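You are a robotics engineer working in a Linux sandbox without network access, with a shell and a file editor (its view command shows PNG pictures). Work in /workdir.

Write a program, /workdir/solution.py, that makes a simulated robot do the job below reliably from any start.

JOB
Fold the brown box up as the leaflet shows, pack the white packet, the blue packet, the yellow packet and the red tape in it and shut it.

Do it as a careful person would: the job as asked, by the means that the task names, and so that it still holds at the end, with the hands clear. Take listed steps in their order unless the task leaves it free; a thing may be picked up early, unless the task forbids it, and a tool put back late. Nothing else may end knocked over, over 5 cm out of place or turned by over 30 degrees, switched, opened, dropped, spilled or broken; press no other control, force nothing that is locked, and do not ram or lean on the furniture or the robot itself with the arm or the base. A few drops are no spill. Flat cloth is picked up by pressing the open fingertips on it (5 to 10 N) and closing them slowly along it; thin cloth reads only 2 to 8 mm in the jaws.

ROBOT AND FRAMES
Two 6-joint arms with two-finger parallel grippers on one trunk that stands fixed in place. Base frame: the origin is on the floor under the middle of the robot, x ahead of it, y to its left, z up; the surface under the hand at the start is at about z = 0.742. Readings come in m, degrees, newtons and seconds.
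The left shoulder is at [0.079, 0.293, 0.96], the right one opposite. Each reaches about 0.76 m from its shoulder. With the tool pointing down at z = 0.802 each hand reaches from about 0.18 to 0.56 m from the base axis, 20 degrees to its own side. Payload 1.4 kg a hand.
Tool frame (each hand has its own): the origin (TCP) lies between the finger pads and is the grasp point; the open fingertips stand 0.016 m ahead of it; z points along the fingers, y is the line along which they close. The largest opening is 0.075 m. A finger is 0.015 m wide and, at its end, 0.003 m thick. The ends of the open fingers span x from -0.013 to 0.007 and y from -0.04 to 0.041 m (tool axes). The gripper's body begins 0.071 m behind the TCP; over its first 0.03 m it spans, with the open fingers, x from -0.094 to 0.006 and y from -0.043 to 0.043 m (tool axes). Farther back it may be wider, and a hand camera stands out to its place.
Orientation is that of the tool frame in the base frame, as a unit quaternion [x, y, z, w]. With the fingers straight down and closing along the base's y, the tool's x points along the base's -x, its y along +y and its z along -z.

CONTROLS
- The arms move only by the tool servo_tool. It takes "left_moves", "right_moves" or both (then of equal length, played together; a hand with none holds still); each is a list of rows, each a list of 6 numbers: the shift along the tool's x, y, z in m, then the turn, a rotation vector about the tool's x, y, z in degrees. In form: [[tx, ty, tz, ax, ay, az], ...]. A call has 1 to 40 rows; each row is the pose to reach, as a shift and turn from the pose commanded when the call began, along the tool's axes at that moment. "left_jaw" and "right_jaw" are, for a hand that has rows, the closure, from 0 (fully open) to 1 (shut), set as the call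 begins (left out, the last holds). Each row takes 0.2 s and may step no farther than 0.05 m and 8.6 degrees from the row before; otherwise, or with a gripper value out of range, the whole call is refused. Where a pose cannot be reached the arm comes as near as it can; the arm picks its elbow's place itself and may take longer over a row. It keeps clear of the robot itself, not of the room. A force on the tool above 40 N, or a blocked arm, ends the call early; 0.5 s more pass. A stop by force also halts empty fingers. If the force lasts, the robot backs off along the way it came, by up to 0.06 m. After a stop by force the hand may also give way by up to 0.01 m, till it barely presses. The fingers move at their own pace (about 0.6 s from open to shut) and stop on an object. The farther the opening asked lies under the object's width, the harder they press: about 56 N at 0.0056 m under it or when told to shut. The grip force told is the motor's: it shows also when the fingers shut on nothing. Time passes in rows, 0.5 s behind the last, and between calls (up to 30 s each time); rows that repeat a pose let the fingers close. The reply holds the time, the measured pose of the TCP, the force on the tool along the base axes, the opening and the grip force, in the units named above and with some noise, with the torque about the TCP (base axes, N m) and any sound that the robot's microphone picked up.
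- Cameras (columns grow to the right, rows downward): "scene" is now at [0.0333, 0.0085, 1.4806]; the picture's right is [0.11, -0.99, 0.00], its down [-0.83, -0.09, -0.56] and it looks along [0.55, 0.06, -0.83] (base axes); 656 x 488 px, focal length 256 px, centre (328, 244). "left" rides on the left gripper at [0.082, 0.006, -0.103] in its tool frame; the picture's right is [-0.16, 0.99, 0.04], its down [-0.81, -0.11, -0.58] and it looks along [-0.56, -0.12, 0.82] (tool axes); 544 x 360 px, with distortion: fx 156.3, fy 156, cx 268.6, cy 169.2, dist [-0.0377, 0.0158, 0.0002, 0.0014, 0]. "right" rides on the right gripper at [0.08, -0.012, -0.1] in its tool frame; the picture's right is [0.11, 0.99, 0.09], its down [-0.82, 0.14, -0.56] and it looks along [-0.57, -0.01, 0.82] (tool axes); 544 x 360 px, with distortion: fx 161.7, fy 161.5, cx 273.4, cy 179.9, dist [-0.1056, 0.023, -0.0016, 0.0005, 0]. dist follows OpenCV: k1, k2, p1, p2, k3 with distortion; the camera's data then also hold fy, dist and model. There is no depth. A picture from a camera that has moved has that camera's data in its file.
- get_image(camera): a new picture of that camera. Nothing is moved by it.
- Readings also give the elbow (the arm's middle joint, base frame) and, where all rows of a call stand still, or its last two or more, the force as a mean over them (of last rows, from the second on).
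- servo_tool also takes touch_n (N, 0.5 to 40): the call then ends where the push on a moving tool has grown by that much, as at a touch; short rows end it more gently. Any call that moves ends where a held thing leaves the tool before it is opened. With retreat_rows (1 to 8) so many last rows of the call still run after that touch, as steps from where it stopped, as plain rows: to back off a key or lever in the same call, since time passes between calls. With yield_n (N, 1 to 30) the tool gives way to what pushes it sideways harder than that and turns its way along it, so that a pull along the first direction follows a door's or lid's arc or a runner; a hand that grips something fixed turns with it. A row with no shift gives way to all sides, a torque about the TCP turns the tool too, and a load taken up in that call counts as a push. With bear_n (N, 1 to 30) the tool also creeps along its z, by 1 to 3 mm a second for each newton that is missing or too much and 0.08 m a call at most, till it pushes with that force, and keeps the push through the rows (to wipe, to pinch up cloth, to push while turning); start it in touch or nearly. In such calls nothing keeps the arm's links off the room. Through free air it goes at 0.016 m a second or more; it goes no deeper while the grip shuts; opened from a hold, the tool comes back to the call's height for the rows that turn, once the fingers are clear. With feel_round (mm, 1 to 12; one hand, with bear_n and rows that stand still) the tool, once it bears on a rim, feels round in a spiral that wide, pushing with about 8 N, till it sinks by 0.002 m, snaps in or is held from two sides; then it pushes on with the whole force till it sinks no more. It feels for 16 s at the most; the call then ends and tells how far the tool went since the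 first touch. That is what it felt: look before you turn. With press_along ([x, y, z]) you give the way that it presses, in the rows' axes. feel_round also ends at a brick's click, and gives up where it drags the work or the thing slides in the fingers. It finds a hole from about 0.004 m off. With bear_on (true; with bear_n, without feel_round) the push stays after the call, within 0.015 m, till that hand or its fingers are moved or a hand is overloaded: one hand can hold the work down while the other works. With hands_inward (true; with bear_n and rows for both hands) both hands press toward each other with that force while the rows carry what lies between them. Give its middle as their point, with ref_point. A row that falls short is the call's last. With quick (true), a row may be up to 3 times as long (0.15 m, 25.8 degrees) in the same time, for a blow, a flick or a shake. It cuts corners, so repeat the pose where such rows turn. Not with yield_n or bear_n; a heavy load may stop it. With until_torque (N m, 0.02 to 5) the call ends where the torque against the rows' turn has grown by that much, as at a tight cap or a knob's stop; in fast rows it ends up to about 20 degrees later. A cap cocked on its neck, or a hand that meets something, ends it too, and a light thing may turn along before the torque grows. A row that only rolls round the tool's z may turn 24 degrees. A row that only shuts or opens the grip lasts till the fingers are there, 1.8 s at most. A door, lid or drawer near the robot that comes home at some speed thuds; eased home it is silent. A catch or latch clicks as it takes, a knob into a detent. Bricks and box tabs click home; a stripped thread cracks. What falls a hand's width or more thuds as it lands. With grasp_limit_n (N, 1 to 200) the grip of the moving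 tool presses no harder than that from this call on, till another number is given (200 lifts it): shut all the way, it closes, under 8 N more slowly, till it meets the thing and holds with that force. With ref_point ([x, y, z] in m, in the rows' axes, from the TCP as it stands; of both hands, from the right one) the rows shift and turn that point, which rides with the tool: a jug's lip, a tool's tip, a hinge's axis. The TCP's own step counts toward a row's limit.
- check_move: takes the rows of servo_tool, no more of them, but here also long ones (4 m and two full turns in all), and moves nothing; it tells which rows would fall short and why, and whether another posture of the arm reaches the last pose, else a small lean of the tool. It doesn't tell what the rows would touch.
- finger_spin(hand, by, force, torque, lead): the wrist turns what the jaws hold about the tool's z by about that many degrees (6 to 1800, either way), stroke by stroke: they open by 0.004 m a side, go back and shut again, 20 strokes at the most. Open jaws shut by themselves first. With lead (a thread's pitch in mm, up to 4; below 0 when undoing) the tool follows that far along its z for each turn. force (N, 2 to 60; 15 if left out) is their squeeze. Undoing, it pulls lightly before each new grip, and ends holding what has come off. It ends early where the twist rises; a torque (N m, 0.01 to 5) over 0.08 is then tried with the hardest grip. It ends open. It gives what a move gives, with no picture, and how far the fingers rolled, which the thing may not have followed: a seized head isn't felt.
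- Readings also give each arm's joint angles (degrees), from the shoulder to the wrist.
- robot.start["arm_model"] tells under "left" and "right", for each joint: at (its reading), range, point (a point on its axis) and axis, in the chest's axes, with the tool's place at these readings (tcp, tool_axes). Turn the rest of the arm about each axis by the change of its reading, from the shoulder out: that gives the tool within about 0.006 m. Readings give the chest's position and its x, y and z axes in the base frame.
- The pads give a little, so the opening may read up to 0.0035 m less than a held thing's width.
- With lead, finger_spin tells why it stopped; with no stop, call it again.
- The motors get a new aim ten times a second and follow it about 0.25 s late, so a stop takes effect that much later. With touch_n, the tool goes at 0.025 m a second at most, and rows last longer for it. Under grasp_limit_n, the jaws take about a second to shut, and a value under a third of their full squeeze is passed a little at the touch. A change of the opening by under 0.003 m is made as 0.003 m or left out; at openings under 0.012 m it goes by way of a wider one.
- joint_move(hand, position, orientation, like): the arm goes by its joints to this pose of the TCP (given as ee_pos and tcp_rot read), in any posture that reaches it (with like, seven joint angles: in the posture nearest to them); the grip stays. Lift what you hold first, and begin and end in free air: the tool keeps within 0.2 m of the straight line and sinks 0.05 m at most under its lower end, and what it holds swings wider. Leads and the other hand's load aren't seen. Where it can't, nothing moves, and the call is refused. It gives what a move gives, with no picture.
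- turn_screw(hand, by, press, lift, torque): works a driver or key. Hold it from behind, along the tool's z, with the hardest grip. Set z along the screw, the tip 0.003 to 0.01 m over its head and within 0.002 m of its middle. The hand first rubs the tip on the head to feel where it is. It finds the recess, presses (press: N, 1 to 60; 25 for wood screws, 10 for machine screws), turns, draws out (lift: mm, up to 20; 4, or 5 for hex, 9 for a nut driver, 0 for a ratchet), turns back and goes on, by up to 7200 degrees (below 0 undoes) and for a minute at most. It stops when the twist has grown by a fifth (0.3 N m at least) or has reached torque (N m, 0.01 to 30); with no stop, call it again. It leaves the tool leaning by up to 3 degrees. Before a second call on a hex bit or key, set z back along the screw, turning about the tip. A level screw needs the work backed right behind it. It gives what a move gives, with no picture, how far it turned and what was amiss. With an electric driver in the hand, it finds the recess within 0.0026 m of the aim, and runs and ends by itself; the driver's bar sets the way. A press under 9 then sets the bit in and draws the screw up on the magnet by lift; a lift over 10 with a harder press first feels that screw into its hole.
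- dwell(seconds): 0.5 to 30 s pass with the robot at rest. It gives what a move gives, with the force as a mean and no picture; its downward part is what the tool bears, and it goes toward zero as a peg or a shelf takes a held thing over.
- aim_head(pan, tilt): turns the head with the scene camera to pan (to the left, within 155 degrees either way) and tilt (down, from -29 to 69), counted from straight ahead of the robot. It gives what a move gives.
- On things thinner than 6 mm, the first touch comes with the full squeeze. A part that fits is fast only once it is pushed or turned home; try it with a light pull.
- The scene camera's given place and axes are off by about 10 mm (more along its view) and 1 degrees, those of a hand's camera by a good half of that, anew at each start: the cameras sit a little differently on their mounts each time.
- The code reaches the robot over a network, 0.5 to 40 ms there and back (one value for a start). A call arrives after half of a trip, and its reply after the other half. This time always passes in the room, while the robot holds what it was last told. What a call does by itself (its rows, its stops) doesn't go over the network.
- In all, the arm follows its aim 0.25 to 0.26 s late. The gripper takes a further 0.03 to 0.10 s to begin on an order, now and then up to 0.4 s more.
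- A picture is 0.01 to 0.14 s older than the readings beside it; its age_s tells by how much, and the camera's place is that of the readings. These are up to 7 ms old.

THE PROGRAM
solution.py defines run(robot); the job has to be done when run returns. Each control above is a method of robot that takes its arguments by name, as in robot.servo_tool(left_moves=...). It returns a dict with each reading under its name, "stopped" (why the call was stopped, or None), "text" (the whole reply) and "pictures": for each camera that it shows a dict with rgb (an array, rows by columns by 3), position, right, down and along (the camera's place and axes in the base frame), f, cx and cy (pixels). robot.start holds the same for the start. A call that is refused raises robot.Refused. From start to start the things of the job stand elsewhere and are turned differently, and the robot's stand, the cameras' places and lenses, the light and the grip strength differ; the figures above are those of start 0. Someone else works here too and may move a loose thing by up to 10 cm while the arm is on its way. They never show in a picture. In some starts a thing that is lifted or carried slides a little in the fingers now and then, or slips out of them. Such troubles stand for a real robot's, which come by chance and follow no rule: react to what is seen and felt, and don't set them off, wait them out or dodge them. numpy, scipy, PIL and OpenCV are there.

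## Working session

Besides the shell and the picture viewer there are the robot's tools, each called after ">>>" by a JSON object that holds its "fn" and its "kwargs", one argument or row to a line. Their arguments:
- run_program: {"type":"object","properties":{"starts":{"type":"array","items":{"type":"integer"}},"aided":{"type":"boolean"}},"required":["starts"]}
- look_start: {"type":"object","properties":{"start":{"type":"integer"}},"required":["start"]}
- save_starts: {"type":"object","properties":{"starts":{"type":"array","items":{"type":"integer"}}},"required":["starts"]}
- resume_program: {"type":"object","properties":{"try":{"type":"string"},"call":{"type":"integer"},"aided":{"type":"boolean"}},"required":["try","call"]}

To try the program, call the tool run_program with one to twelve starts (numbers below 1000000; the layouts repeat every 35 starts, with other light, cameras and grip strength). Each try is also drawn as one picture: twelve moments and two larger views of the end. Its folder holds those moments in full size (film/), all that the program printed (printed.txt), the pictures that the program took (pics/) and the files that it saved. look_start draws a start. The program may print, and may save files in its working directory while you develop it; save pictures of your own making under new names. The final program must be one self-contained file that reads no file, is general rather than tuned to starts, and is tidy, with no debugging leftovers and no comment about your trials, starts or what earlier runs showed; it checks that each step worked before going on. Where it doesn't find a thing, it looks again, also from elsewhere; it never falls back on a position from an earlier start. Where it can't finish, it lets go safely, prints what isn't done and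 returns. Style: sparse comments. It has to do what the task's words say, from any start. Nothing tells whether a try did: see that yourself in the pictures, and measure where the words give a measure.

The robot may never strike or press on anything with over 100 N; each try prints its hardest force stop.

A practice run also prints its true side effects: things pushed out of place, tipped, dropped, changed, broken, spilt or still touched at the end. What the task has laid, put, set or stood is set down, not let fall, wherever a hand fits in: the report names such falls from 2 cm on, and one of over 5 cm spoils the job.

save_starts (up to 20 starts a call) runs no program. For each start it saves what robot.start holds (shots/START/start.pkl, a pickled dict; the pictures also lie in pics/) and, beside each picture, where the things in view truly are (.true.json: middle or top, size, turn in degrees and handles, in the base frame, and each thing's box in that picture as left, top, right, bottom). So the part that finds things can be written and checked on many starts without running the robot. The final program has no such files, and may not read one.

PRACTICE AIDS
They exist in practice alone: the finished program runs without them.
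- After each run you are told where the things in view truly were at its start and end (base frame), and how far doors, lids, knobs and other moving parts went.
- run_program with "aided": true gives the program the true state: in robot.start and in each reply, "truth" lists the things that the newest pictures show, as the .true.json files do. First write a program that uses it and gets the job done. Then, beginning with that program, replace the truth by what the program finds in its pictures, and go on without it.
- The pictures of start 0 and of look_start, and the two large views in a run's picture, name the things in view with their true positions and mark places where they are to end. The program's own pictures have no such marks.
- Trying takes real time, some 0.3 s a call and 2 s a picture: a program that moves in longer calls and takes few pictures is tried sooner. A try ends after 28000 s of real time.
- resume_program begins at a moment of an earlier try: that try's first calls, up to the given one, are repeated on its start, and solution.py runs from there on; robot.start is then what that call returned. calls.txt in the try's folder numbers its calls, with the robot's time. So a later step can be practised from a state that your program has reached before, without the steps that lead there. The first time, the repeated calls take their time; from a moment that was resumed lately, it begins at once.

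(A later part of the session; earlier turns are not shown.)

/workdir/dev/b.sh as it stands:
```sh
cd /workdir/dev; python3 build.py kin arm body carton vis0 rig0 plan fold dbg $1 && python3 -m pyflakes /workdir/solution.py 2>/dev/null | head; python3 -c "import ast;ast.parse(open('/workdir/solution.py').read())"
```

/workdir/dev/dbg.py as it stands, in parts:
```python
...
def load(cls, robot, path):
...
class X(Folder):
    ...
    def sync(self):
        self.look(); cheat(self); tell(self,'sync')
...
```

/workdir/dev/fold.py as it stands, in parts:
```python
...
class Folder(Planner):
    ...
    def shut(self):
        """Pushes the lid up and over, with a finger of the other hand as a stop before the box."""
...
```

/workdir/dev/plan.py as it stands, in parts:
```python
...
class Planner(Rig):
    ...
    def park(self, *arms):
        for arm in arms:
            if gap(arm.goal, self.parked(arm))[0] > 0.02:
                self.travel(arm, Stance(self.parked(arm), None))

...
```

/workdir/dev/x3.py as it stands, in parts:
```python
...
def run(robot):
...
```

```bash
cd /workdir/dev && cat plan.py dbg.py x3.py x4.py show.py build.py
```

```text
from rig0 import *

# ---------------------------------------------------------------- planning


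class Stance:
    """A hand's pose with its opening and the force and torque that it is to push with."""

    def __init__(self, pose, opening=0.0, push=np.zeros(6)):
        self.pose, self.opening, self.push = pose, opening, push

    def shifted(self, shift):
        return Stance(frame(shift) @ self.pose, self.opening)

    def backed(self, distance):
        return self.shifted(-distance * self.pose[:3, 2])


class Straddle:
    """Stances with the jaws across a crease. Places are (out, up) in mm from the crease."""

    def __init__(self, arm, hinge, along, flip, lean):
        self.arm, self.along, self.flip, self.lean = arm, along, flip, lean
        self.hinge = hinge @ frame(along * MM * EX)

    def at(self, inner, tilt, opening, press=0.0, share=0.0, moment=0.0):
        """The inner fingertip at a place; the press acts that share of the way to the outer one."""
        axes = turn(tilt * EX)
        across = axes[:, 1] * opening * MM
        middle = np.r_[0, inner] * MM + across / 2 + axes[:, 2] * 7.5 * MM * abs(sind(self.lean))
        pose = self.hinge @ frame(middle, axes @ turn(self.lean * EY) @ turn(self.flip * UP) @ DOWN)
        torque = np.cross(self.hinge[:3, :3] @ across * (share - 0.5), -press * UP) + moment * self.hinge[:3, 0]
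        return Stance(pose, opening * MM, np.r_[-press * UP, torque])

    def on(self, box, name):
        """The same way of holding, taken from a panel as it stands."""
        return Straddle(self.arm, box.frames[name] @ PANELS[name].hinge, self.along, self.flip, self.lean)

    def around(self, angle, radius, opening=0.0, press=0.0, moment=0.0):
        """The fingers to both sides of the panel at an angle."""
        inner = turn(angle * EX) @ [0, radius, opening / 2]
        return self.at(inner[1:], angle - 90, opening, press, 0.5, moment)


class Poke:
    """Stances of the shut fingers, leaning out from the shoulder, against the card."""

    EDGES = np.vstack([np.linspace(FINGER[k], FINGER[k + 4], 25) * [1, sign, 1] for k in (1, 3) for sign in (1, -1)])

    def __init__(self, arm, place, lean, roll, bank=0):
        heading = np.degrees(np.arctan2(*(place - arm.points[0])[1::-1]))
        self.arm, self.lean, self.roll, self.bank = arm, lean, roll, bank
        self.axes = turn(heading * UP) @ turn(-lean * EY) @ turn(bank * EX) @ turn(roll * UP) @ DOWN

    def against(self, box, name, point, side, force=0.0, palm=False):
        """At a point (mm, in the hinge's frame) of a panel's inner (1) or outer (-1) face."""
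        panel, face = PANELS[name], box.frames[name]
        axes = face[:3, :3].T @ self.axes
        tip = apply(panel.hinge, np.r_[point, 0] * MM)
        edges = (tip + np.vstack([self.EDGES, *[PALM, KNUCKLE, KNUCKLE * [1, -1, 1]] * palm]) @ axes.T) / MM
        sunk = np.max(-side * edges[panel.outside(edges) < 0, 2]) + CARD / 2
        return Stance(frame(apply(face, tip + side * sunk * MM * UP), self.axes), 0, np.r_[-side * force * face[:3, 2], 0, 0, 0])

    def behind(self, box, name, along, overlap, force=0.0):
        """At a panel's outer face, reaching that many mm past its free edge, or as far as the table allows."""
        face = box.frames[name] @ PANELS[name].hinge
        ends = self.EDGES.reshape(4, -1, 3)[:, [0, -1]] @ self.axes.T @ face[:3, :3]
        tip, root = ends[np.argmax(ends[:, 0] @ np.cross(self.axes[:, 2] @ face[:3, :3], EX))]
        flank = unit((root - tip) * [0, 1, 1])
        if flank[2] < 0:
            tip, flank = ends[np.argmax(ends[:, 0, 2]), 0], EY
        edge = np.array([along, PANELS[name].length, -CARD / 2]) * MM - tip
        height, rise = apply(face, edge)[2] - box.pose[2, 3] - 0.002 - 0.0075 * abs(self.axes[2, 0]), face[2, :3] @ flank
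        place = apply(face, edge - flank * min(overlap * MM, height / max(rise, 0.01)))
        return Stance(frame(place, self.axes), 0, np.r_[force * face[:3, 2], 0, 0, 0])


class Planner(Rig):
    def shape(self, arm, stance=None):
        stance = stance or Stance(arm.goal, arm.opening)
        angles = arm.solve(stance.pose)[0]
        return Shape(arm, angles, stance.opening, arm.base(angles))

    def other(self, arm):
        return self.left if arm is self.right else self.right

    def room(self, arm, angles, opening, cloud, touched, others):
        """How free a posture is: under 0 it is barred, from 1 on it is roomy."""
        shape = Shape(arm, angles, opening, arm.base(angles))
        rooms = {"plate": shape.from_trunk() - 0.02, "leaflet": shape.distance(self.leaflet) - 0.012,
                 "table": min(shape.corners[8:, 2].min(), (shape.balls[:, 2] - shape.RADII).min()) - self.table - 0.006,
                 "arm": min(map(shape.from_arm, others)) - 0.025, "things": 2 * (shape.distance(cloud) - 0.003),
                 "touched": 2 * (shape.distance(touched, fingers=False) - 0.003)}
        self.why = min(rooms, key=rooms.get)
        return min(rooms.values()) / 0.015

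    def ease(self, arm, steps, touched, others, floor=0.0):
        """The least room over steps, each a stance with the box as it then is."""
        least, postures = 1.0, []
        for stance, _ in steps:
            angles, margin = arm.solve(stance.pose)
            if np.any(stance.push):
                margin = min(margin, arm.margin(sum(arm.motors(stance.pose, stance.push))))
            if postures and abs(angles[5] - postures[-1][5]) > 120:
                margin = -99
            least = min(least, (margin - 1) / 8)
            postures.append(angles)
            if least < floor:
                self.why = "reach"
                return least
        for angles, (stance, box) in zip(postures, steps):
            if np.any(stance.push):
                self.why = 'virtual'
                least = min(least, Shape(arm, sum(arm.motors(stance.pose, stance.push)), stance.opening).from_trunk() / 0.015 - 1)
                if least < floor:
                    break
            cloud = np.vstack([self.clutter(touched), box.cloud(set(PANELS) - set(touched))])
            least = min(least, self.room(arm, angles, stance.opening, cloud, box.cloud(set(PANELS) & set(touched)), others))
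            if least < floor:
                break
        return least

    def choose(self, options, steps, touched=(), arm=None, beside=None):
        """The best of (cost, way) options, or None; steps(way) tells what each would go through."""
        best, lowest, whys = None, np.inf, []
        others = {other: [self.shape(other, stance) for stance in beside or [Stance(self.parked(other))]] for other in self.arms}
        for cost, way in sorted((option for option in options if arm in (None, option[1].arm)), key=lambda option: option[0]):
            if cost - 1 >= lowest:
                break
            floor = max(0.0, cost - lowest)
            ease = self.ease(way.arm, steps(way), touched, others[self.other(way.arm)], floor)
            whys.append(self.why)
            if ease >= floor:
                best, lowest = way, cost - ease
        log('  choose', {w: whys.count(w) for w in set(whys)}, '%.2f' % lowest, best and (best.arm.name, [(k, round(v)) for k, v in vars(best).items() if isinstance(v,(int,float))]))
        return best

    def travel(self, arm, stance):
        """Takes a hand through free air to a stance."""
        start, end = arm.solve(arm.goal)[0], arm.solve(stance.pose)[0]
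        cloud, other = np.vstack([self.clutter(), self.box.cloud()]), self.shape(self.other(arm))
        opening = max(arm.opening, stance.opening or 0)

        def room(angles):
            tips = apply(arm.base(angles) @ arm.forward(angles), [[0, -opening / 2, 0], [0, opening / 2, 0]])
            return min(self.room(arm, angles, opening, cloud, cloud[:0], [other]), (tips[:, 2].min() - self.table) / 0.015)

        def raised(pose, height):
            place = np.r_[pose[:2, 3], max(pose[2, 3], self.table + height)]
            return np.clip(arm.solve(frame(place, pose[:3, :3]))[0], *(arm.range + [10, -10]).T)

        def drawn_in(angles, posture):
            return np.r_[angles[0], posture, angles[5]]

        routes = [[]] + [[raised(arm.goal, h), raised(stance.pose, h)] for h in (0.1, 0.15, 0.22)]
        routes += [[route[0], drawn_in(start, posture), drawn_in(end, posture), route[1]]
                   for posture in ([15, 95, 65, 90], [-10, 105, 50, 90], [-20, 85, 50, 90]) for route in routes[1:3]]
        ends, best = (room(start), room(end)), (-np.inf, None)
        for route in routes:
            stops = [start, *route, end]
            path = np.vstack([np.linspace(a, b, int(np.max(np.abs(b - a) / [2, 2, 2, 5, 5, 8])) + 2) for a, b in zip(stops, stops[1:])])
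            away = [np.max(np.abs(path - angles) / [4, 4, 4, 10, 10, 20], 1) for angles in (start, end)]
            wanted = np.minimum(1.5, np.minimum(ends[0] + away[0] / 2, ends[1] + away[1] / 2) - 0.3)
            lack = min(room(angles) - want for angles, want in zip(path, wanted))
            best = max(best, (lack, route), key=lambda found: found[0])
            if lack >= 0:
                break
        if best[0] < 0: log('  travel lacks', best[0], len(best[1]))
        if best[0] < -1.6:
            raise Failed(f"the {arm.name} arm has no free way")
        self.swing(arm, stance.pose, best[1], stance.opening)
        if np.abs(arm.inverse(arm.read)[0] - arm.motors(stance.pose)[0]).max() > 0.8:
            log('  resync', arm.inverse(arm.read)[0] - arm.motors(stance.pose)[0])
            self.jump(arm, stance.pose)

    def park(self, *arms):
        for arm in arms:
            if gap(arm.goal, self.parked(arm))[0] > 0.02:
                self.travel(arm, Stance(self.parked(arm), None))

    def go(self, arm, *stances, **options):
        """Goes through stances. Card that gives way between the jaws is reported as lost, which is no reason to stop."""
        jaws = options.pop("jaws", {arm: stances[-1].opening})
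        for path in (stances, stances[-1:], stances[-1:]):
            reply = self.move({arm: [(s.pose, s.push) for s in path]}, jaws=jaws, **options)
            if "held thing" not in (reply["stopped"] or ""):
                break
        return reply

    def insist(self, arm, stances, most, **options):
        """Goes through stances against a load, pushing with as much as it takes up to a limit."""
        for stance in stances:
            push = arm.push + 0.7 * arm.lack()
            self.go(arm, Stance(stance.pose, stance.opening, push * min(1, most / np.linalg.norm(push))), **options)
            self.say('insist %s' % (arm.push[:3] @ self.box.pose[:3, :3]), arm)
from fold import *
import pickle, os, re
np.set_printoptions(precision=1, suppress=True, linewidth=220)
def log(*a):
    with open('log.txt', 'a') as f: print(*a, file=f)
SHORT={'right side':'Rs','left side':'Ls','right front ear':'RFe','left front ear':'LFe','right back ear':'RBe','left back ear':'LBe','front wall':'fw','wall top':'top','inner wall':'in','back wall':'bw','lid':'lid','right lid wing':'Rw','left lid wing':'Lw','lid flap':'flap'}
STRICT=True
class Spy:
    def __init__(self, robot, calls=0):
        self.r, self.calls, self.start, self.Refused, self.truth, self.track = robot, calls, robot.start, robot.Refused, robot.start.get('truth'), []
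        self.known={}
    def __getattr__(self, name):
        def call(**k):
            self.calls += 1
            reply = getattr(self.r, name)(**k)
            self.truth = reply.get('truth')
            self.known.update({t['name']:t for t in self.truth or []})
            extra = [l for l in reply['text'].split('\n') if not re.match(r'(left|right)(_| joints)|time_s|chest|head|taken|stops so far|stopped in', l)]
            if extra or reply['stopped']: log('  #', self.calls, name, (reply['stopped'] or '')[:175], extra)
            if name == 'get_image':
                os.makedirs('my', exist_ok=True); cv2.imwrite(f'my/{self.calls:03d}_{k["camera"]}.png', reply['pictures'][k['camera']]['rgb'][:, :, ::-1])
            return reply
        return call
    def moved(self, rig, rows, reply):
        for a, p in rows.items():
            self.track.append((self.calls, a.name, np.array([a.inverse(x)[0] for x in p]), a.inverse(a.read)[0], a.force))
        pickle.dump(self.track, open('track.pkl', 'wb'))
        if STRICT and 'out of reach' in reply['text']: raise SystemExit
    def state(self):
        out = []
        for t in self.truth or []:
            if t['name'] == 'brown box': out.insert(0, "box%.0f,%.0f,%.0f/%.0f/%.0f"%(*np.array(t['centre'])*1000,t['yaw'],t['tilt']))
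            elif t['name'][10:] in SHORT and 'now' in t: out.append(f"{SHORT[t['name'][10:]]}={t['now']:.0f}")
        return ' '.join(out[:1] + sorted(o for o in out[1:]))
def save(rig, name):
    robot, rig.robot = rig.robot, None
    pickle.dump((robot.calls, {**{k: v for k, v in rig.__dict__.items() if k not in ('arms', 'left', 'right','say')},'box':(rig.box.pose,rig.box.angles)}, [a.__dict__ for a in rig.arms]), open(name + '.pkl', 'wb'))
    rig.robot = robot
    log('== saved', name, 'at call', robot.calls, robot.state())
def load(cls, robot, path):
    calls, d, arms = pickle.load(open('/workdir/runs/' + path + '.pkl', 'rb'))
    rig = cls.__new__(cls); rig.__dict__.update(d); rig.robot = Spy(robot, calls); rig.arms = []
    for a in arms:
        arm = Arm.__new__(Arm); arm.__dict__.update(a); rig.arms.append(arm)
        arm.push = np.r_[arm.push, 0, 0, 0][:6]; arm.range[2,0]=STRAIGHTEST
    rig.left, rig.right = rig.arms
    if not isinstance(rig.box,tuple): rig.table=rig.box[2,3]-.0015; rig.box=(rig.box,{})
    rig.box=Carton(*rig.box)
    return rig
LAST=set()
def tell(rig, what, *arms):
    global LAST
    B = invert(rig.box.pose); f=lambda v:','.join(f'{x:.0f}' for x in v); g=lambda v:','.join(f'{x:.1f}' for x in v)
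    now=[w for w in rig.robot.state().replace('=-0','=0').split()]
    new=[w for w in now if w not in LAST and not (w.endswith('=0') and not any(l.startswith(w[:-1]) for l in LAST))]
    LAST={l for l in LAST if '=' in l and not any(l.split('=')[0]==w.split('=')[0] for w in now)}|set(now)
    log(f'{rig.robot.calls} {what}:', *[f"{a.name[0]} {g(apply(B, a.pose[:3,3])*1000)} e{f(B[:3,:3]@(a.pose-a.goal)[:3,3]*1000)} F{f(B[:3,:3]@a.force)}"+(f" o{a.opening*1000:.1f}" if a.opening>.0005 else '') for a in arms], '|', *new)

def cheat(rig):
    angles=dict(rig.box.angles); pose=rig.box.pose; off=np.array([.0006,-.0031,0])
    for t in rig.robot.known.values():
        n=t['name'][10:].replace('lid ','')
        if n in angles and 'now' in t: angles[n]=t['now']
        if t['name']=='brown box': pose=frame(np.array([*t['centre'][:2],pose[2,3]])+off,turn(UP*(t['yaw']+.2)))
    rig.box=Carton(pose,angles)
def scene21(rig):
    rig.leaflet=np.array([[.57+.51*z+.02*(y+.13),y,rig.table+z] for y in np.arange(-.34,.09,.015) for z in np.arange(0,.27,.015)])
    rig.things={n:apply(frame([*c,rig.table],turn(UP*yaw)),corners(np.linspace(-.5,.5,7)*s[0],np.linspace(-.5,.5,6)*s[1],[.01,.021])) for n,c,s,yaw in
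      (('white',(.472,.169),(.058,.046),78),('blue',(.594,.132),(.058,.042),65),('yellow',(.4,.219),(.055,.036),-19),('tape',(.324,.177),(.05,.05),0))}
class X(Folder):
    def clutter(self, but=()): return np.vstack([v for k,v in self.things.items() if k not in but])
    def say(self,w,way):
        if w.split()[0] in getattr(self,'quiet',()): return
        if isinstance(way,Arm): return tell(self,w,way)
        a=way.arm; f=apply(invert(way.hinge)@a.pose,[[0,a.opening/2,0],[0,-a.opening/2,0]])[:,1:]*1000
        tell(self,w+f" {f[np.argsort(f[:,0])].ravel()} r{way.hinge[:3,0]@turn_vector(a.pose[:3,:3]@a.goal[:3,:3].T):.1f}",a)
    def sync(self):
        self.look(); cheat(self); tell(self,'sync')
def scene_truth(rig, truth=None):
    rig.things=getattr(rig,'things',{})
    for t in truth or rig.robot.truth:
        if t['name']=='box leaflet':
            P=frame([*t['centre'][:2],rig.table],turn(UP*(t['yaw']+90)))
            rig.leaflet=apply(P,[[-.095+.51*z,y,z] for y in np.arange(-.21,.22,.015) for z in np.arange(0,.27,.015)])
        elif t['name'].endswith('packet') or t['name']=='red tape':
            s=t['size']; rig.things[t['name']]=apply(frame([*t['centre'][:2],rig.table],turn(UP*t['yaw'])),corners(np.linspace(-.5,.5,7)*s[0],np.linspace(-.5,.5,6)*s[1],[.01,.021]))
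from dbg import *
def shift(self, motion):
    def steps(way):
        s=way.around(90,20,40); g=way.around(90,20,0); e=Stance(motion@g.pose,0); b=self.box.moved(motion)
        return [(s.backed(.06),self.box),(s,self.box),(g,self.box),(e,b),(Stance(e.pose,.04),b),(Stance(e.pose,.04).backed(.06),b)]
    way=self.choose(self.straddles('front wall',(0,),(0,-15,15,-30,30)),steps,family('front wall')|{'left front ear','right front ear'})
    self.park(self.other(way.arm)); S=[s for s,_ in steps(way)]; self.travel(way.arm,S[0])
    for s in S[1:]: self.go(way.arm,s,wait=3,speed=.04)
    self.sync()
def run(robot):
    rig = self = load(X, robot, '062_start21/f'); rig.quiet=()
    self.things={}; self.sync(); scene_truth(self)
    self.raise_back(); self.park(self.right); self.sync(); save(rig,'g')
    for name,slot in (('white packet',(-36,36)),('blue packet',(36,36)),('yellow packet',(-36,-32)),('red tape',(36,-32))):
        t=self.robot.known[name]
        self.pack(name,frame([t['centre'][0]+.0006,t['centre'][1]-.003,self.table],turn(UP*t['yaw'])),t['size'],slot); self.sync()
    save(rig,'h')
    self.shut()
from dbg import *
def run(robot):
    rig = self = load(X, robot, '056_start21/e'); rig.quiet=()
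    say=rig.say
    def say2(w,way):
        if w in('press','tilt'): rig.look(way.arm)
        say(w,way)
    rig.say=say2
    self.stroke('left wing',(0,-15,15,-30,30),168); self.sync()
import sys,glob,cv2
sys.path.insert(0,'/workdir/dev')
from mont import mont
run=sorted(glob.glob(f'/workdir/runs/{sys.argv[1]}*'))[-1]; F=sorted(glob.glob(run+'/my/*.png'))
if len(sys.argv)>2:
    if ':' in sys.argv[2]: a,b=map(int,sys.argv[2].split(':')); F=[f for f in F if a<=int(f.split('/')[-1][:3])<=b]
    else: F=[f for f in F if int(f.split('/')[-1][:3]) in map(int,sys.argv[2].split(','))]
if len(sys.argv)>3: F=[f for f in F if sys.argv[3] in f]
ims=[]
for f in F:
    im=cv2.imread(f)
    if 'scene' in f and im.shape[0]==488: im=cv2.resize(im[140:340,170:442],None,fx=2,fy=2,interpolation=cv2.INTER_CUBIC)
    elif im.shape[0]==360: im=im[:280].copy()
    cv2.putText(im,f.split('/')[-1][:-4],(2,14),0,.5,(0,255,255),1); ims.append(im)
ims and mont(ims,min(3,len(ims)),'/workdir/view/a.png')
import sys,re
out=[]
for f in sys.argv[1:]:
    t=open(f'/workdir/dev/{f}.py').read()
    t=re.sub(r'(?m)^from \w+ import \*\n','',t)
    out.append(t.strip('\n'))
open('/workdir/solution.py','w').write('\n\n\n'.join(out)+'\n')
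```

```bash
cd /workdir/dev && cat fold.py
```

```text
from plan import *

# ---------------------------------------------------------------- folding


def family(name):
    """A panel with those that hang on it."""
    return {name}.union(*(family(child) for child, panel in PANELS.items() if panel.parent == name))


class Folder(Planner):
    def straddles(self, name, places, leans=(0,)):
        return [(abs(lean) / 60 + abs(along) / 400, Straddle(arm, self.box.crease(name)[0], along, flip, lean))
                for arm in self.arms for along in places for flip in (0, 180) for lean in leans]

    def tilted(self, name, places, tilts, leans=(0,)):
        options = []
        for tilt in tilts:
            for cost, way in self.straddles(name, places, leans):
                way.tilt = tilt
                options.append((cost + (tilts[0] - tilt) / 25, way))
        return options

    def land(self, arm, stance, height):
        """Comes down with the fingertips from that high above and lets the push build up."""
        self.travel(arm, stance.backed(height))
        self.go(arm, stance.backed(0.005))
        self.settle(arm, arm.goal)
        self.go(arm, Stance(stance.pose, stance.opening, stance.push / 8), stance, speed=0.03, wait=1)

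    def stroke(self, name, places, held):
        """Bends a panel on, to the held angle at most: one fingertip pins the card behind the crease, the other takes the panel along."""
        length, angle = PANELS[name].length, self.box.angles[name]
        pin = (-min(length + 7, 67 - length * cosd(angle)), CARD / 2)
        held = min(held, 50 - 2.5 * pin[0])
        depth = CARD / 2 - np.dot([sind(held), -cosd(held)], pin)
        low, share, press = (-2.5, 0.15, 26) if angle < 5 else (0, 0, 26 if angle < 50 else 20)

        def end(way):
            if held < 90 + way.tilt:
                return way.tilt, length * cosd(held - way.tilt) - pin[0] * cosd(way.tilt)
            width = max(depth / sind(180 - held + way.tilt), -pin[0] - 24)
            return np.degrees(np.arcsin(depth / width)) + held - 180, width

        def steps(way):
            return [(way.at(pin, low, 75).backed(0.06), self.box), (way.at(pin, low, 75, press, share), self.box)] + \
                [(way.at(pin, way.tilt, width, press), self.box.bent({name: bend}))
                 for width, bend in ((60, angle + way.tilt), (end(way)[1], held))[:1 + (angle > 20)]]

        way = self.choose(self.tilted(name, places, (30, 26, 22), (0,) if angle < 5 else (0, -12, 12, -24, 24)), steps,
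                          {name, PANELS[name].parent})
        arm, (last, narrowest) = way.arm, end(way)
        self.park(self.other(arm))
        self.land(arm, steps(way)[1][0], 0.025 + length * sind(angle) * MM); self.say('press', way)
        width = length * cosd(angle) - pin[0]
        self.go(arm, way.at(pin, low, width, press, share), jaws={arm: (width - 10) * MM}, grasp_limit_n=11, wait=6); self.say('squeeze', way)
        for tilt in [way.tilt / 2] + [way.tilt] * 7:
            width = arm.opening / MM
            self.go(arm, way.at(pin, tilt, max(width - 6, narrowest), press, -0.02, 0.003 * tilt),
                    jaws={arm: max(width - 11, narrowest) * MM}, wait=1); self.say('tilt', way)
            if tilt == way.tilt and (angle < 12 or not narrowest + 1.5 < arm.opening / MM < width - 1.5):
                break
        width = arm.opening / MM
        tilt = last if width < narrowest + 3 else tilt
        self.go(arm, way.at(pin, tilt, width, press, 0.3 * (tilt < way.tilt), 0.1), jaws=None)
        self.robot.dwell(seconds=7); self.look(arm); self.say('held', way)
        for share, force in ((0.15, 12), (0.5, 6), (1, 2)):
            self.go(arm, way.at(pin, tilt * (1 - share), width + share * (75 - width), force), grasp_limit_n=200)
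        self.go(arm, way.at(pin, 0, 75).backed(0.075)); self.say('off', way)

    def push_round(self, name, places, held, spots, force=0.0):
        """Pushes a panel that has been started round its crease."""
        angle = self.box.angles[name]

        def step(way, bend, force=0.0):
            box = self.box.bent({name: bend})
            return way.behind(box, name, way.point[0], 14, force), box

        def steps(way):
            start = step(way, max(angle - 10, 12))[0].shifted(0.012 * self.box.crease(name)[0][:3, 1])
            return [(start.shifted(0.05 * UP), self.box), (start, self.box)] + [step(way, bend, 3) for bend in np.linspace(angle, held, 5)]

        options = [option for along in places for option in self.pokes(name, (along, PANELS[name].length), (0, 15, 30, 42))]
        way = self.choose(options, steps, family(name), self.right)
        arm = way.arm
        self.park(arm)
        above = self.pin(self.other(arm), spots, [stance for stance, _ in steps(way)], 18)
        self.travel(arm, steps(way)[0][0])
        self.go(arm, steps(way)[1][0]); self.say('start', arm)
        bends = np.linspace(angle - 5, held, 25)
        for part in np.array_split(bends, 5):
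            self.go(arm, *[step(way, bend, min(3.3, (bend - angle + 5) / 4))[0] for bend in part]); self.say('round %.0f' % part[-1], arm)
        self.go(arm, step(way, held, 3.3 + force)[0])
        self.robot.dwell(seconds=7); self.look(arm); self.say('held', arm)
        back = [step(way, bend)[0] for bend in np.linspace(held, 0.45 * held, 10)[1:]]
        self.go(arm, *back, back[-1].shifted(0.045 * UP)); self.say('off', arm)
        self.go(self.other(arm), above)
        self.park(self.other(arm))

    def pokes(self, name, point, leans=(15, 0, 30, 42), rolls=(0, -45, 45, -90, 90), banks=(0,)):
        place, options = apply(self.box.frames[name] @ PANELS[name].hinge, np.r_[point, 0] * MM), []
        for arm, lean, roll, bank in product(self.arms, leans, rolls, banks):
            way = Poke(arm, place, lean, roll, bank)
            way.name, way.point = name, point
            options.append((abs(lean - leans[0]) / 60 + abs(roll) / 400 + abs(bank) / 60, way))
        return options

    def pin(self, arm, spots, beside, force=8):
        """Holds the box down at one of the spots. Gives the stance to leave by."""
        def steps(way):
            stance = way.against(self.box, way.name, way.point, 1, force)
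            return [(stance.backed(0.08), self.box), (stance, self.box)]

        options = [option for name, point in spots for option in self.pokes(name, point, banks=(0, -20, 20, -35, 35))]
        way = self.choose(options, steps, {name for name, _ in spots}, arm, beside)
        (above, _), (stance, _) = steps(way)
        self.land(arm, stance, 0.08)
        return above

    def fold_ear(self, name, held):
        """Pushes an ear round its crease."""
        angle = self.box.angles[name]

        def step(way, bend, force=0.0):
            box = self.box.bent({name: bend})
            return way.against(box, name, way.point, -1, force), box

        def steps(way):
            path = [step(way, bend) for bend in np.linspace(angle - 15, held, 6)]
            return [(path[0][0].shifted(0.045 * UP), self.box)] + path

        arm = self.left if "front" in name else self.right
        hinge = self.box.crease(name)[0]
        options = [(cost + max(0, 1 + 2 * way.axes[:, 0] @ hinge[:3, 1]), way) for cost, way in self.pokes(name, (-3 * np.sign(hinge[2, 0]), 46))]
        way = self.choose(options, steps, {name}, arm)
        spots = [("lid", (x, y)) for x in (0, -35, 35) for y in (110, 50)] if arm is self.left else [("front wall", (x, 25)) for x in (0, -35, 35)]
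        self.park(arm)
        above = self.pin(self.other(arm), spots, [stance for stance, _ in steps(way)])
        self.travel(arm, steps(way)[0][0])
        self.go(arm, steps(way)[1][0]); self.say('pinch', arm)
        self.go(arm, *[step(way, bend, bend / 120)[0] for bend in np.linspace(angle - 15, held, 24)[1:]])
        self.robot.dwell(seconds=7); self.look(arm); self.say('held', arm)
        back = [step(way, bend)[0] for bend in np.linspace(held, 0.45 * held, 10)[1:]]
        self.go(arm, *back, back[-1].shifted(0.045 * UP)); self.say('off', arm)
        self.go(self.other(arm), above)
        self.park(self.other(arm))

    def raise_front(self):
        """Pinches the inner wall and draws the front wall up by it."""
        def bent(wall, fold):
            return self.box.bent({"front wall": wall, "wall top": fold / 3, "inner wall": fold * 2 / 3})

        def steps(way):
            boxes = [self.box] + [bent(*angles) for angles in ((10, 55), (22, 53), (35, 48), (48, 42), (60, 38), (70, 35))]
            grip = way.on(self.box, "inner wall").around(0, 30, 30)
            return [(grip.backed(0.035), self.box), (grip, self.box)] + [(way.on(box, "inner wall").around(0, 30), box) for box in boxes]

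        way = self.choose(self.straddles("inner wall", (0, -30, 30), (0, -15, 15, -30, 30)), steps, family("front wall"), self.left)
        arm, path = way.arm, [stance for stance, _ in steps(way)]
        self.park(arm)
        above = self.pin(self.right, [("floor", (0, y)) for y in (30, 45, 60)], path, 18)
        self.travel(arm, path[0])
        self.go(arm, path[1])
        self.settle(arm, arm.goal)
        self.go(arm, path[2], wait=2); self.say('pinch', way)
        self.go(arm, *path[3:], speed=0.04)
        self.robot.dwell(seconds=7); self.say('held', way)
        rest = way.on(bent(35, 40), "inner wall")
        self.go(arm, rest.around(0, 30)); self.say('back', way)
        self.go(arm, rest.around(0, 31, 40), wait=2); self.say('open', way)
        self.go(arm, rest.around(0, 75, 40)); self.say('off', way)
        self.go(self.right, above)

    def roll_front(self):
        """One finger stands the front wall up and irons the inner wall down, the other backs the wall from outside."""
        hinge, names = self.box.crease("front wall")[0], ("front wall", "wall top", "inner wall")
        wall, top, inner = (self.box.angles[name] for name in names)
        keys = np.array([(wall - 20, top, inner, 14, 30), (wall, top, inner, 14, 30), (90, 20, 38, 14, 14), (90, 45, 48, 17, 14),
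                         (90, 88, 55, 36, 8), (90, 90, 90, 36, 1.5)])
        rows = np.vstack([keys[:1]] + [np.linspace(a, b, count + 1)[1:] for a, b, count in zip(keys, keys[1:], (1, 4, 6, 9, 4))])

        def step(way, row):
            box = self.box.bent(dict(zip(names, row)))
            tip = apply(invert(hinge) @ box.frames["inner wall"] @ PANELS["inner wall"].hinge, np.array([0, row[3], -CARD / 2]) * MM)[1:] / MM
            tilt = np.interp(row[1] + row[2], (110, 175), (-25, 0))
            return way.at(tip, tilt, max(row[4] - tip[0], 35 * (row[1] < 25)) / cosd(tilt)), box

        def steps(way):
            return [step(way, row) for row in rows]

        way = self.choose(self.straddles("front wall", (0,), (0, -15, 15, -30, 30, -40, 40)), steps, family("front wall"), self.left)
        arm, stances = way.arm, [stance for stance, _ in steps(way)]
        self.travel(arm, stances[0])
        above = self.pin(self.right, [("floor", (0, y)) for y in (45, 60, 75)], stances, 22)
        self.insist(arm, stances[1:], 14, speed=0.04, grasp_limit_n=200)
        stance = stances[-1]
        self.go(arm, stance, jaws={arm: 0}, wait=10); self.say('squeeze', way)
        self.go(arm, Stance(stance.pose, 0.03).backed(0.001), wait=3); self.say('open', way)
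        self.go(arm, Stance(stance.pose, 0.03).backed(0.07)); self.say('off', way); self.look(self.right)
        self.go(self.right, above)

    def raise_back(self):
        """Pinches a wing and draws the back wall up by the taut lid."""
        def steps(way):
            def grip(bend, opening=0.0, pull=0.0):
                box = self.box.bent({"back wall": bend})
                pose = way.on(box, way.name).around(0, 14, opening).pose
                return Stance(pose, opening * MM, np.r_[box.frames["lid"][:3, :3] @ [0, pull, pull / 4], 0, 0, 0]), box
            rest = 0.5 * way.tilt
            return [(grip(0, 30)[0].shifted(0.05 * UP), self.box), grip(0, 30), grip(0)] + \
                [grip(bend, 0, 4) for bend in np.linspace(0, way.tilt, 7)[1:]] + [grip(0.75 * way.tilt), grip(rest), grip(rest, 30),
                (grip(rest, 30)[0].backed(0.07), grip(rest)[1])]

        options = []
        for name in ("right wing", "left wing"):
            for cost, way in self.tilted(name, (0,), (80, 70, 60, 50), (-35, 35, -25, 25)):
                way.name = name
                options.append((cost, way))
        spots = [("floor", (x, y)) for x in (0, -40, 40) for y in (0, 30)]
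        beside = [Poke(self.left, self.box.pose[:3, 3], 25, 0).against(self.box, "floor", (0, 0), 1)]
        way = self.choose(options, steps, {"right wing", "left wing"}, self.right, beside)
        arm, path = way.arm, [stance for stance, _ in steps(way)]
        self.park(arm)
        above = self.pin(self.left, spots, path, 18)
        self.travel(arm, path[0])
        self.go(arm, path[1])
        self.go(arm, path[2], wait=3); self.say('pinch', arm)
        for s in path[3:9]:
            self.go(arm, s); self.say('up', arm)
        self.robot.dwell(seconds=7); self.say('held', arm)
        self.go(arm, *path[9:11])
        self.go(arm, path[11], wait=2)
        self.go(arm, path[12]); self.say('off', arm)
        self.box = steps(way)[-1][1]
        self.go(self.left, above)

    def pack(self, name, place, size, slot):
        """Takes a thing by two of its sides and sets it down in the box."""
        class Way: pass
        def steps(way):
            axes = place[:3, :3] @ turn(way.yaw * UP) @ turn(-way.lean * EY) @ DOWN
            grip = frame(place[:3, 3] + 0.011 * UP + axes[:, 2] * 0.006, axes)
            width = size[1 - way.yaw // 90 % 2]
            motion = self.box.pose @ frame(np.r_[slot, CARD / 2] * MM, turn(way.spin * UP)) @ invert(place)
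            way.motion = motion
            wide, loose = Stance(grip, 0.075), Stance(motion @ grip, width + 0.008)
            return [(s, self.box) for s in (wide.shifted(0.05 * UP), wide, Stance(grip, width).shifted(0.08 * UP), Stance(loose.pose, width).shifted(0.08 * UP), loose, loose.shifted(0.08 * UP))]
        options = []
        for yaw, lean, spin in product((0, 90, 180, 270), (0, 15, 30, 42), (0, 90, 180, 270)):
            way = Way(); way.arm, way.yaw, way.lean, way.spin = self.left, yaw, lean, spin
            options.append((lean / 60 + 0.3 * (yaw // 90 % 2), way))
        way = self.choose(options, steps, {name, "floor"})
        arm, path = way.arm, [stance for stance, _ in steps(way)]
        self.travel(arm, path[0])
        self.go(arm, path[1])
        self.go(arm, path[1], jaws={arm: 0}, grasp_limit_n=9, wait=6); self.say('grip', arm)
        self.go(arm, path[2], path[3], jaws=None); self.say('over', arm)
        self.go(arm, path[4], jaws=None, speed=0.05, wait=1); self.say('down', arm)
        self.go(arm, path[4], wait=3, grasp_limit_n=200)
        self.go(arm, path[5]); self.say('off', arm)
        self.things[name] = apply(way.motion, self.things[name])

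    def shut(self):
        """Pushes the lid up and over, with a finger of the other hand as a stop before the box."""
        def bent(bend):
            return self.box.bent({"back wall": min(bend, 90), "lid": max(bend - 90, 0)})

        def stop(way):
            stance = Stance(frame(apply(self.box.pose, [0, -0.104, -0.0005]), way.axes), 0, np.r_[-12 * UP, 0, 0, 0])
            return [(stance.shifted(0.07 * UP), self.box)] + [(stance, bent(bend)) for bend in (130, 150, 170)]

        def step(way, bend, force=0.0):
            box = bent(bend)
            stance = way.against(box, "lid", way.point, -1, force, True)
            stance.push[:3] += 0.5 * force * np.clip((bend - 135) / 20, -1, 1) * box.frames["lid"][:3, 1]
            return stance, box

        start = self.box.angles["back wall"] + self.box.angles["lid"]
        def steps(way):
            return [step(way, bend) for bend in np.linspace(start - 10, 180, 8)]

        def ways(arm, tilts, point):
            options = []
            for tilt, lean, flip in product(tilts, (0, -15, 15, -30, 30), (0, 180)):
                way = Poke(arm, self.box.pose[:3, 3], lean, flip, tilt)
                way.axes, way.point = self.box.pose[:3, :3] @ turn(tilt * EX) @ turn(lean * EY) @ turn(flip * UP) @ DOWN, point
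                options.append((abs(lean) / 60 + abs(tilt - tilts[0]) / 40, way))
            return options

        block = self.choose(ways(self.left, (35, 42, 28), None), stop, {"front wall", "floor"})
        edge = lambda way: [(way.behind(bent(bend), "lid", 0, 25), bent(bend)) for bend in np.linspace(start - 12, 112, 9)]
        first = self.choose(ways(self.right, (-30, -40, -20), None), edge, family("back wall"), None, [stop(block)[1][0]])
        self.park(self.right)
        self.land(self.left, stop(block)[1][0], 0.07)
        arm = self.right
        self.travel(arm, edge(first)[0][0])
        for s, _ in edge(first):
            self.go(arm, s); self.say('edge', arm)
        self.robot.dwell(seconds=7); self.look(self.left)
        self.go(arm, *[s for s, _ in edge(first)[::-1]]); self.sync()
        start = self.box.angles["back wall"] + self.box.angles["lid"]
        way = self.choose(ways(self.right, (-38, -45, -30), (0, 50)), lambda way: [(s, bent(185)) if b.angles['lid'] < 30 else (s, b) for s, b in steps(way)], family("back wall"), None, [stop(block)[1][0]])
        self.travel(arm, steps(way)[0][0].shifted(0.03 * self.box.pose[:3, 1]))
        for part in np.array_split(np.linspace(start - 10, 182, 36), 12):
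            self.go(arm, *[step(way, bend, np.interp(bend, (80, 105), (0.3, 3.3)))[0] for bend in part]); self.say('round %.0f' % part[-1], arm)
        self.look(self.left)
        for force in (6, 10, 16):
            self.go(arm, step(way, 180, force)[0], wait=10); self.say('press', arm)
        self.robot.dwell(seconds=10); self.look(self.left); save(self,'shut')
        self.go(arm, step(way, 180)[0], step(way, 180)[0].shifted(0.05 * UP), speed=0.02); self.say('off', arm); self.look(self.left)
```

View /workdir/start0/pics/000_scene.png

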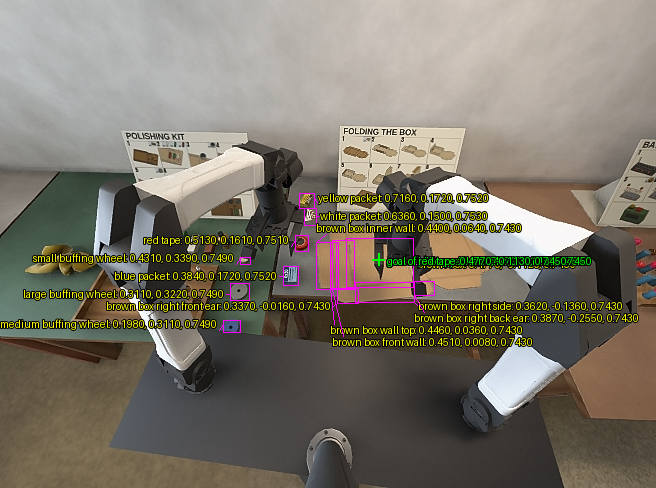

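```bash
cd /workdir && ls runs | tail -5 && ls runs/063_start21 runs/063_start21/my && cat runs/063_start21/log.txt | cut -c1-220 && cat shots/21/pics/000_scene.true.json | head -c 5000
```

```text
059_start21
060_start21
061_start21
062_start21
063_start21
runs/063_start21:
calls.txt
film
film.png
g.pkl
log.txt
my
pics
printed.txt
solution.py
track.pkl

runs/063_start21/my:
742_scene.png
762_scene.png
742 sync: | box428,-21,750/175/0 LBe=83 Lw=97 RBe=85 Rw=99 flap=98
  choose {'reach': 55, 'things': 5, 'arm': 4} 1.10 ('right', [('along', 0), ('flip', 180), ('lean', 35), ('tilt', 50)])
  choose {'arm': 8} -0.89 ('left', [('lean', 15), ('roll', 45), ('bank', 0)])
749 pinch: r -84.1,252.5,16.5 e1,-1,-2 F0,-1,0 o2.1 | box427,-21,750/175/0 Ls=89 Rs=89 fw=90 in=94 top=85
750 up: r -84.9,251.9,38.5 e0,3,-2 F-0,-1,-1 o2.1 | lid=3
751 up: r -84.8,245.2,59.5 e0,4,-3 F-1,-2,-3 o2.1 | lid=5
752 up: r -84.9,235.2,80.0 e0,5,-3 F-1,-2,-4 o2.1 | lid=6
753 up: r -84.5,222.8,98.0 e1,5,-3 F2,-0,-4 o2.1 | lid=5
754 up: r -84.8,206.0,115.5 e0,5,-2 F-3,-2,-4 o2.1 | bw=38
755 up: r -84.9,188.3,130.5 e0,5,-1 F-4,-2,-5 o2.1 | RBe=86 bw=46
756 held: r -84.9,188.3,130.5 e0,5,-1 F-4,-2,-5 o2.1 |
759 off: r -78.0,243.2,150.8 e0,0,-0 F2,-1,-2 o30.2 | LBe=84 bw=14
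762 sync: | box423,-18,750/175/0 lid=-2
== saved g at call 762 box423,-18,750/175/0 LBe=84 Ls=89 RBe=86 Rs=89 Rw=99 bw=14 fw=90 in=94 lid=-2 top=85
  choose {'reach': 56, 'things': 8} inf None
{"time_s": 0.0, "things": [{"name": "brown box", "centre": [0.386, -0.063, 0.75], "size": [0.183, 0.193, 0.003], "yaw": 173.0, "tilt": 0, "foot_top_z": [0.748, 0.751], "box": [298, 208, 384, 281]}, {"name": "white packet", "centre": [0.472, 0.172, 0.759], "size": [0.058, 0.046, 0.022], "yaw": 78.0, "tilt": 0, "foot_top_z": [0.748, 0.77], "box": [228, 205, 257, 227]}, {"name": "brown box inside", "top": [0.386, -0.065, 0.751], "size": [0.156, 0.156], "yaw": 173.0}, {"name": "blue packet", "centre": [0.594, 0.135, 0.759], "size": [0.058, 0.042, 0.021], "yaw": 65.0, "tilt": 0, "foot_top_z": [0.748, 0.769], "box": [245, 164, 273, 187]}, {"name": "yellow packet", "centre": [0.4, 0.222, 0.758], "size": [0.055, 0.036, 0.02], "yaw": -19.0, "tilt": 0, "foot_top_z": [0.748, 0.768], "box": [208, 231, 233, 257]}, {"name": "red tape", "centre": [0.324, 0.18, 0.758], "size": [0.054, 0.054, 0.019], "yaw": 21.0, "tilt": 0, "foot_top_z": [0.748, 0.767], "box": [224, 260, 250, 285]}, {"name": "brown box right side", "centre": [0.27, -0.05, 0.75], "moves": "turns", "axis": [0.11, 0.99, 0.0], "pivot": [0.296, -0.053, 0.75], "now": 0.0, "shut_open": [90.0, 0.0], "box": [297, 277, 383, 302]}, {"name": "brown box right back ear", "centre": [0.256, -0.171, 0.75], "handles": [[0.258, -0.193, 0.75]], "moves": "turns", "axis": [-0.99, 0.11, 0.0], "pivot": [0.259, -0.142, 0.75], "now": 0.0, "shut_open": [90.0, 0.0], "box": [382, 281, 409, 302]}, {"name": "brown box inner wall", "centre": [0.407, 0.115, 0.75], "handles": [[0.409, 0.132, 0.75]], "moves": "turns", "axis": [0.99, -0.11, 0.0], "pivot": [0.404, 0.09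, 0.75], "now": 0.0, "shut_open": [90.0, 0.0], "box": [251, 209, 281, 275]}, {"name": "brown box wall top", "centre": [0.404, 0.087, 0.75], "moves": "turns", "axis": [0.99, -0.11, 0.0], "pivot": [0.403, 0.083, 0.75], "now": -0.0, "shut_open": [90.0, 0.0], "box": [273, 209, 283, 275]}, {"name": "brown box right front ear", "centre": [0.284, 0.072, 0.75], "handles": [[0.291, 0.094, 0.75]], "moves": "turns", "axis": [0.99, -0.11, 0.0], "pivot": [0.28, 0.043, 0.75], "now": -0.0, "shut_open": [90.0, 0.0], "box": [271, 277, 299, 298]}, {"name": "brown box back wall", "centre": [0.373, -0.185, 0.75], "moves": "turns", "axis": [-0.99, 0.11, 0.0], "pivot": [0.375, -0.159, 0.75], "now": -0.0, "shut_open": [90.0, 0.0], "box": [383, 212, 407, 281]}, {"name": "brown box front wall", "centre": [0.4, 0.058, 0.75], "moves": "turns", "axis": [0.99, -0.11, 0.0], "pivot": [0.397, 0.033, 0.75], "now": -0.0, "shut_open": [90.0, 0.0], "box": [275, 207, 304, 277]}, {"name": "small buffing wheel", "centre": [0.301, 0.381, 0.755], "size": [0.034, 0.034, 0.014], "yaw": -74.0, "tilt": 0, "foot_top_z": [0.748, 0.762], "box": [136, 280, 154, 296]}, {"name": "knurled nut", "centre": [0.372, 0.382, 0.756], "size": [0.027, 0.027, 0.015], "yaw": 108.0, "tilt": 0, "foot_top_z": [0.748, 0.763], "box": [142, 253, 157, 265]}, {"name": "large buffing wheel", "centre": [0.226, 0.389, 0.755], "size": [0.054, 0.054, 0.014], "yaw": -97.0, "tilt": 0, "foot_top_z": [0.748, 0.762], "box": [120, 309, 150, 336]}]}
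```

```bash
cd /workdir && ls runs/063_start21/film && python3 -c "
import cv2
im=cv2.imread('runs/063_start21/my/762_scene.png');cv2.imwrite('view/a.png',cv2.resize(im[90:350,170:520],None,fx=3,fy=3,interpolation=cv2.INTER_CUBIC))"; sed -n '/def roll_front/,/def /p' runs/047_start21/solution.py | head -40; tail -40 runs/054_start21/solution.py; tail -25 runs/056_start21/solution.py
```

```text
00_990s.png
01_1043s.png
02_1099s.png
03_1159s.png
04_1223s.png
05_1288s.png
06_1288s.png
07_1360s.png
08_1392s.png
09_1392s.png
10_1436s.png
11_1436s.png
    def roll_front(self):
        """One finger stands the front wall up and irons the inner wall down, the other backs the wall from outside."""
        hinge = self.box.crease("front wall")[0]
        first = apply(invert(hinge) @ self.box.frames["inner wall"] @ PANELS["inner wall"].hinge, [0, 0.037, -0.0015])[1:] / MM
        rows = [(tip, -42, 60, fold) for tip, fold in ((first + [25, 0], None), (first, None), ((28, 82), None), ((6, 87), None), ((-16, 84), 30), ((-34, 75), 60))]
        for fold in (80, 95, 110, 125, 140, 155, 168, 180):
            tip = np.array([-2.7, 57]) + np.array([-3.9, -4]) * max(fold - 140, 0) / 40 + (turn(fold * EX) @ [0, 1.5, 40])[1:]
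            span = np.array([1.5, 15]) - tip
            rows.append((tip, max(-42, np.degrees(np.arctan2(span[1], span[0]))) * (fold < 180), min(60, np.hypot(*span)), fold))

        def steps(way):
class X(Folder):
    def clutter(self, but=()): return np.vstack([v for k,v in self.things.items() if k not in but])
    def say(self,w,way):
        if w.split()[0] in getattr(self,'quiet',()): return
        if isinstance(way,Arm): return tell(self,w,way)
        a=way.arm; f=apply(invert(way.hinge)@a.pose,[[0,a.opening/2,0],[0,-a.opening/2,0]])[:,1:]*1000
        tell(self,w+f" {f[np.argsort(f[:,0])].ravel()} r{way.hinge[:3,0]@turn_vector(a.pose[:3,:3]@a.goal[:3,:3].T):.1f}",a)
    def sync(self):
        self.look(); cheat(self); tell(self,'sync')
def scene_truth(rig, truth=None):
    rig.things=getattr(rig,'things',{})
    for t in truth or rig.robot.truth:
        if t['name']=='box leaflet':
            P=frame([*t['centre'][:2],rig.table],turn(UP*(t['yaw']+90)))
            rig.leaflet=apply(P,[[-.095+.51*z,y,z] for y in np.arange(-.21,.22,.015) for z in np.arange(0,.27,.015)])
        elif t['name'].endswith('packet') or t['name']=='red tape':
            s=t['size']; rig.things[t['name']]=apply(frame([*t['centre'][:2],rig.table],turn(UP*t['yaw'])),corners(np.linspace(-.5,.5,7)*s[0],np.linspace(-.5,.5,6)*s[1],[.01,.021]))


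def run(robot):
    rig = self = load(X, robot, '047_start21/d'); rig.quiet=()
    def steps(way):
        s=Stance(frame(apply(self.box.pose,[way.x*MM,-.092,.057]),way.axes),0,np.r_[-25*UP,0,0,0])
        return [(s.shifted(.03*UP),self.box),(s,self.box)]
    opts=[]
    for x in (-70,-60):
        for c,w in self.pokes('floor',(x,-91),leans=(15,0,30),rolls=(-90,90,-60,60,-110,110),banks=(35,20,45)):
            w.x=x; across=self.box.pose[:3,1]; opts.append((c+5*(1-abs(w.axes[:,0]@across))+5*abs(w.axes[2,0]),w))
    way=self.choose(opts,steps,family('front wall')|{'left front ear','left side'},self.right,[Stance(self.left.goal,.009)])
    s=steps(way)[1][0]; log(self.box.pose[:3,:3].T@way.axes*100)
    self.travel(self.right,s.shifted(.03*UP)); self.go(self.right,s.shifted(.004*UP)); self.settle(self.right,self.right.goal)
    way=Straddle(self.left,*self.way)
    def press(f,w=5): self.go(self.right,Stance(s.pose,0,s.push*f/25),wait=w); tell(self,'ridge %d'%f,self.right)
    def jaw(o,w=3): self.go(self.left, way.at((1.5-o, 12), 0, o), wait=w,grasp_limit_n=200); self.say('jaw', way)
    def squeeze(n): self.go(self.left, way.at((-8.7, 12), 0, 10.2), jaws={self.left:0}, grasp_limit_n=n, wait=6); self.say('squeeze %d'%n, way)
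    press(3); jaw(13); squeeze(8); press(14); press(20); press(24); press(28,20); squeeze(14); squeeze(25); squeeze(8)
    press(3); jaw(13); jaw(17)
    self.go(self.right,s.shifted(.03*UP)); tell(self,'up',self.right)
    jaw(24); jaw(30,30)
    self.look(self.right); self.look(self.left); save(rig,'e')
            rig.leaflet=apply(P,[[-.095+.51*z,y,z] for y in np.arange(-.21,.22,.015) for z in np.arange(0,.27,.015)])
        elif t['name'].endswith('packet') or t['name']=='red tape':
            s=t['size']; rig.things[t['name']]=apply(frame([*t['centre'][:2],rig.table],turn(UP*t['yaw'])),corners(np.linspace(-.5,.5,7)*s[0],np.linspace(-.5,.5,6)*s[1],[.01,.021]))


def run(robot):
    rig = self = load(X, robot, '054_start21/e'); rig.quiet=()
    self.go(self.right,Stance(self.right.goal).shifted([-.02,-.12,.03])); self.park(self.right); self.go(self.left,Stance(self.left.goal,.03).backed(.08)); self.sync()
    self.park(self.left); self.sync()
    def steps(way):
        s=Stance(frame(apply(self.box.pose,[way.x*MM,-.092,.055]),way.axes),0,np.r_[-25*UP,0,0,0])
        return [(s.shifted(.03*UP),self.box),(s,self.box)]
    opts=[]
    for x in (0,):
        for c,w in self.pokes('floor',(x,-91),leans=(15,0,30),rolls=(-90,90,-60,60,-110,110,-30,30),banks=(0,)):
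            w.x=x; across=self.box.pose[:3,1]; opts.append((c+5*(1-abs(w.axes[:,0]@across))+5*abs(w.axes[2,0]),w))
    way=self.choose(opts,steps,family('front wall')|{'left front ear','left side'},self.right)
    s=steps(way)[1][0]; log(self.box.pose[:3,:3].T@way.axes*100)
    self.travel(self.right,s.shifted(.03*UP)); self.go(self.right,s.shifted(.004*UP)); self.settle(self.right,self.right.goal)
    def press(f,w=5): self.go(self.right,Stance(s.pose,0,s.push*f/25),wait=w); tell(self,'ridge %d'%f,self.right)
    for f in (3,8,12,16,20,24,28,32): press(f)
    press(32,35); press(3)
    self.go(self.right,s.shifted(.03*UP)); tell(self,'up',self.right)
    for k in range(4): self.robot.dwell(seconds=30); tell(self,'wait')
    self.look(self.right); self.sync(); save(rig,'e')
```

View /workdir/view/a.png

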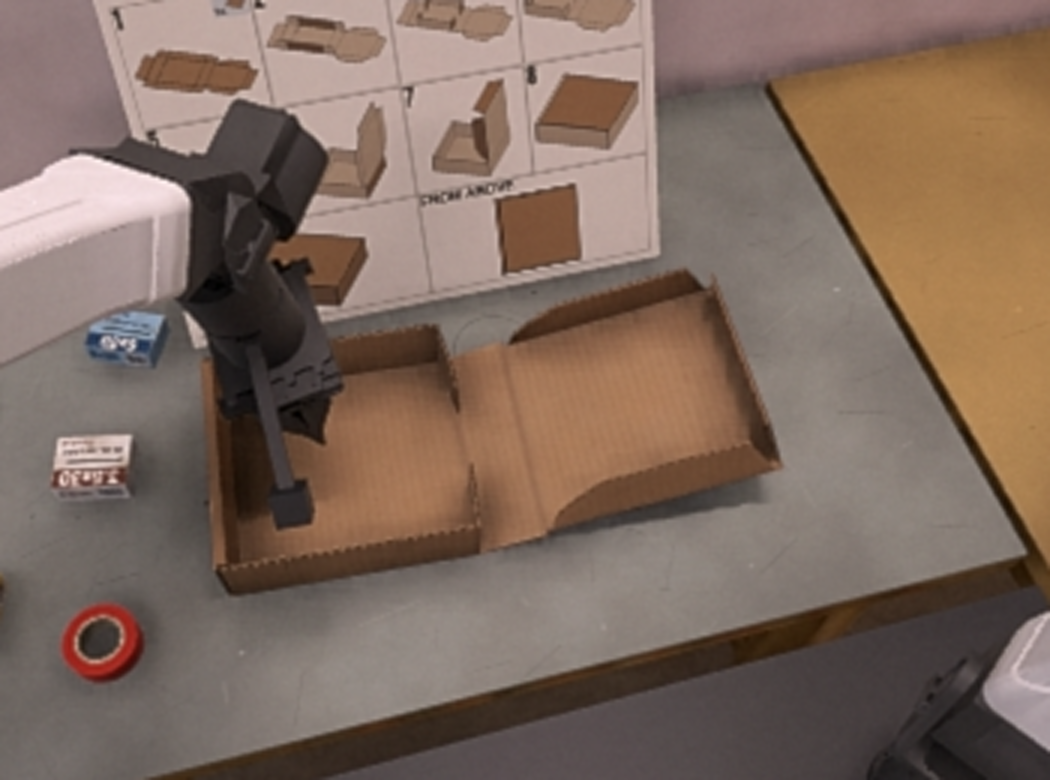

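```bash
cd /workdir/dev && python3 - <<'E'
s=open('x3.py').read()
s=s[:s.index('def run')]+'''def run(robot):
    rig = self = load(X, robot, '063_start21/g'); rig.quiet=()
    self.park(self.left); self.sync()
    self.shut()
'''
open('x3.py','w').write(s)
E
bash b.sh x3
```

```text
(no output)
```

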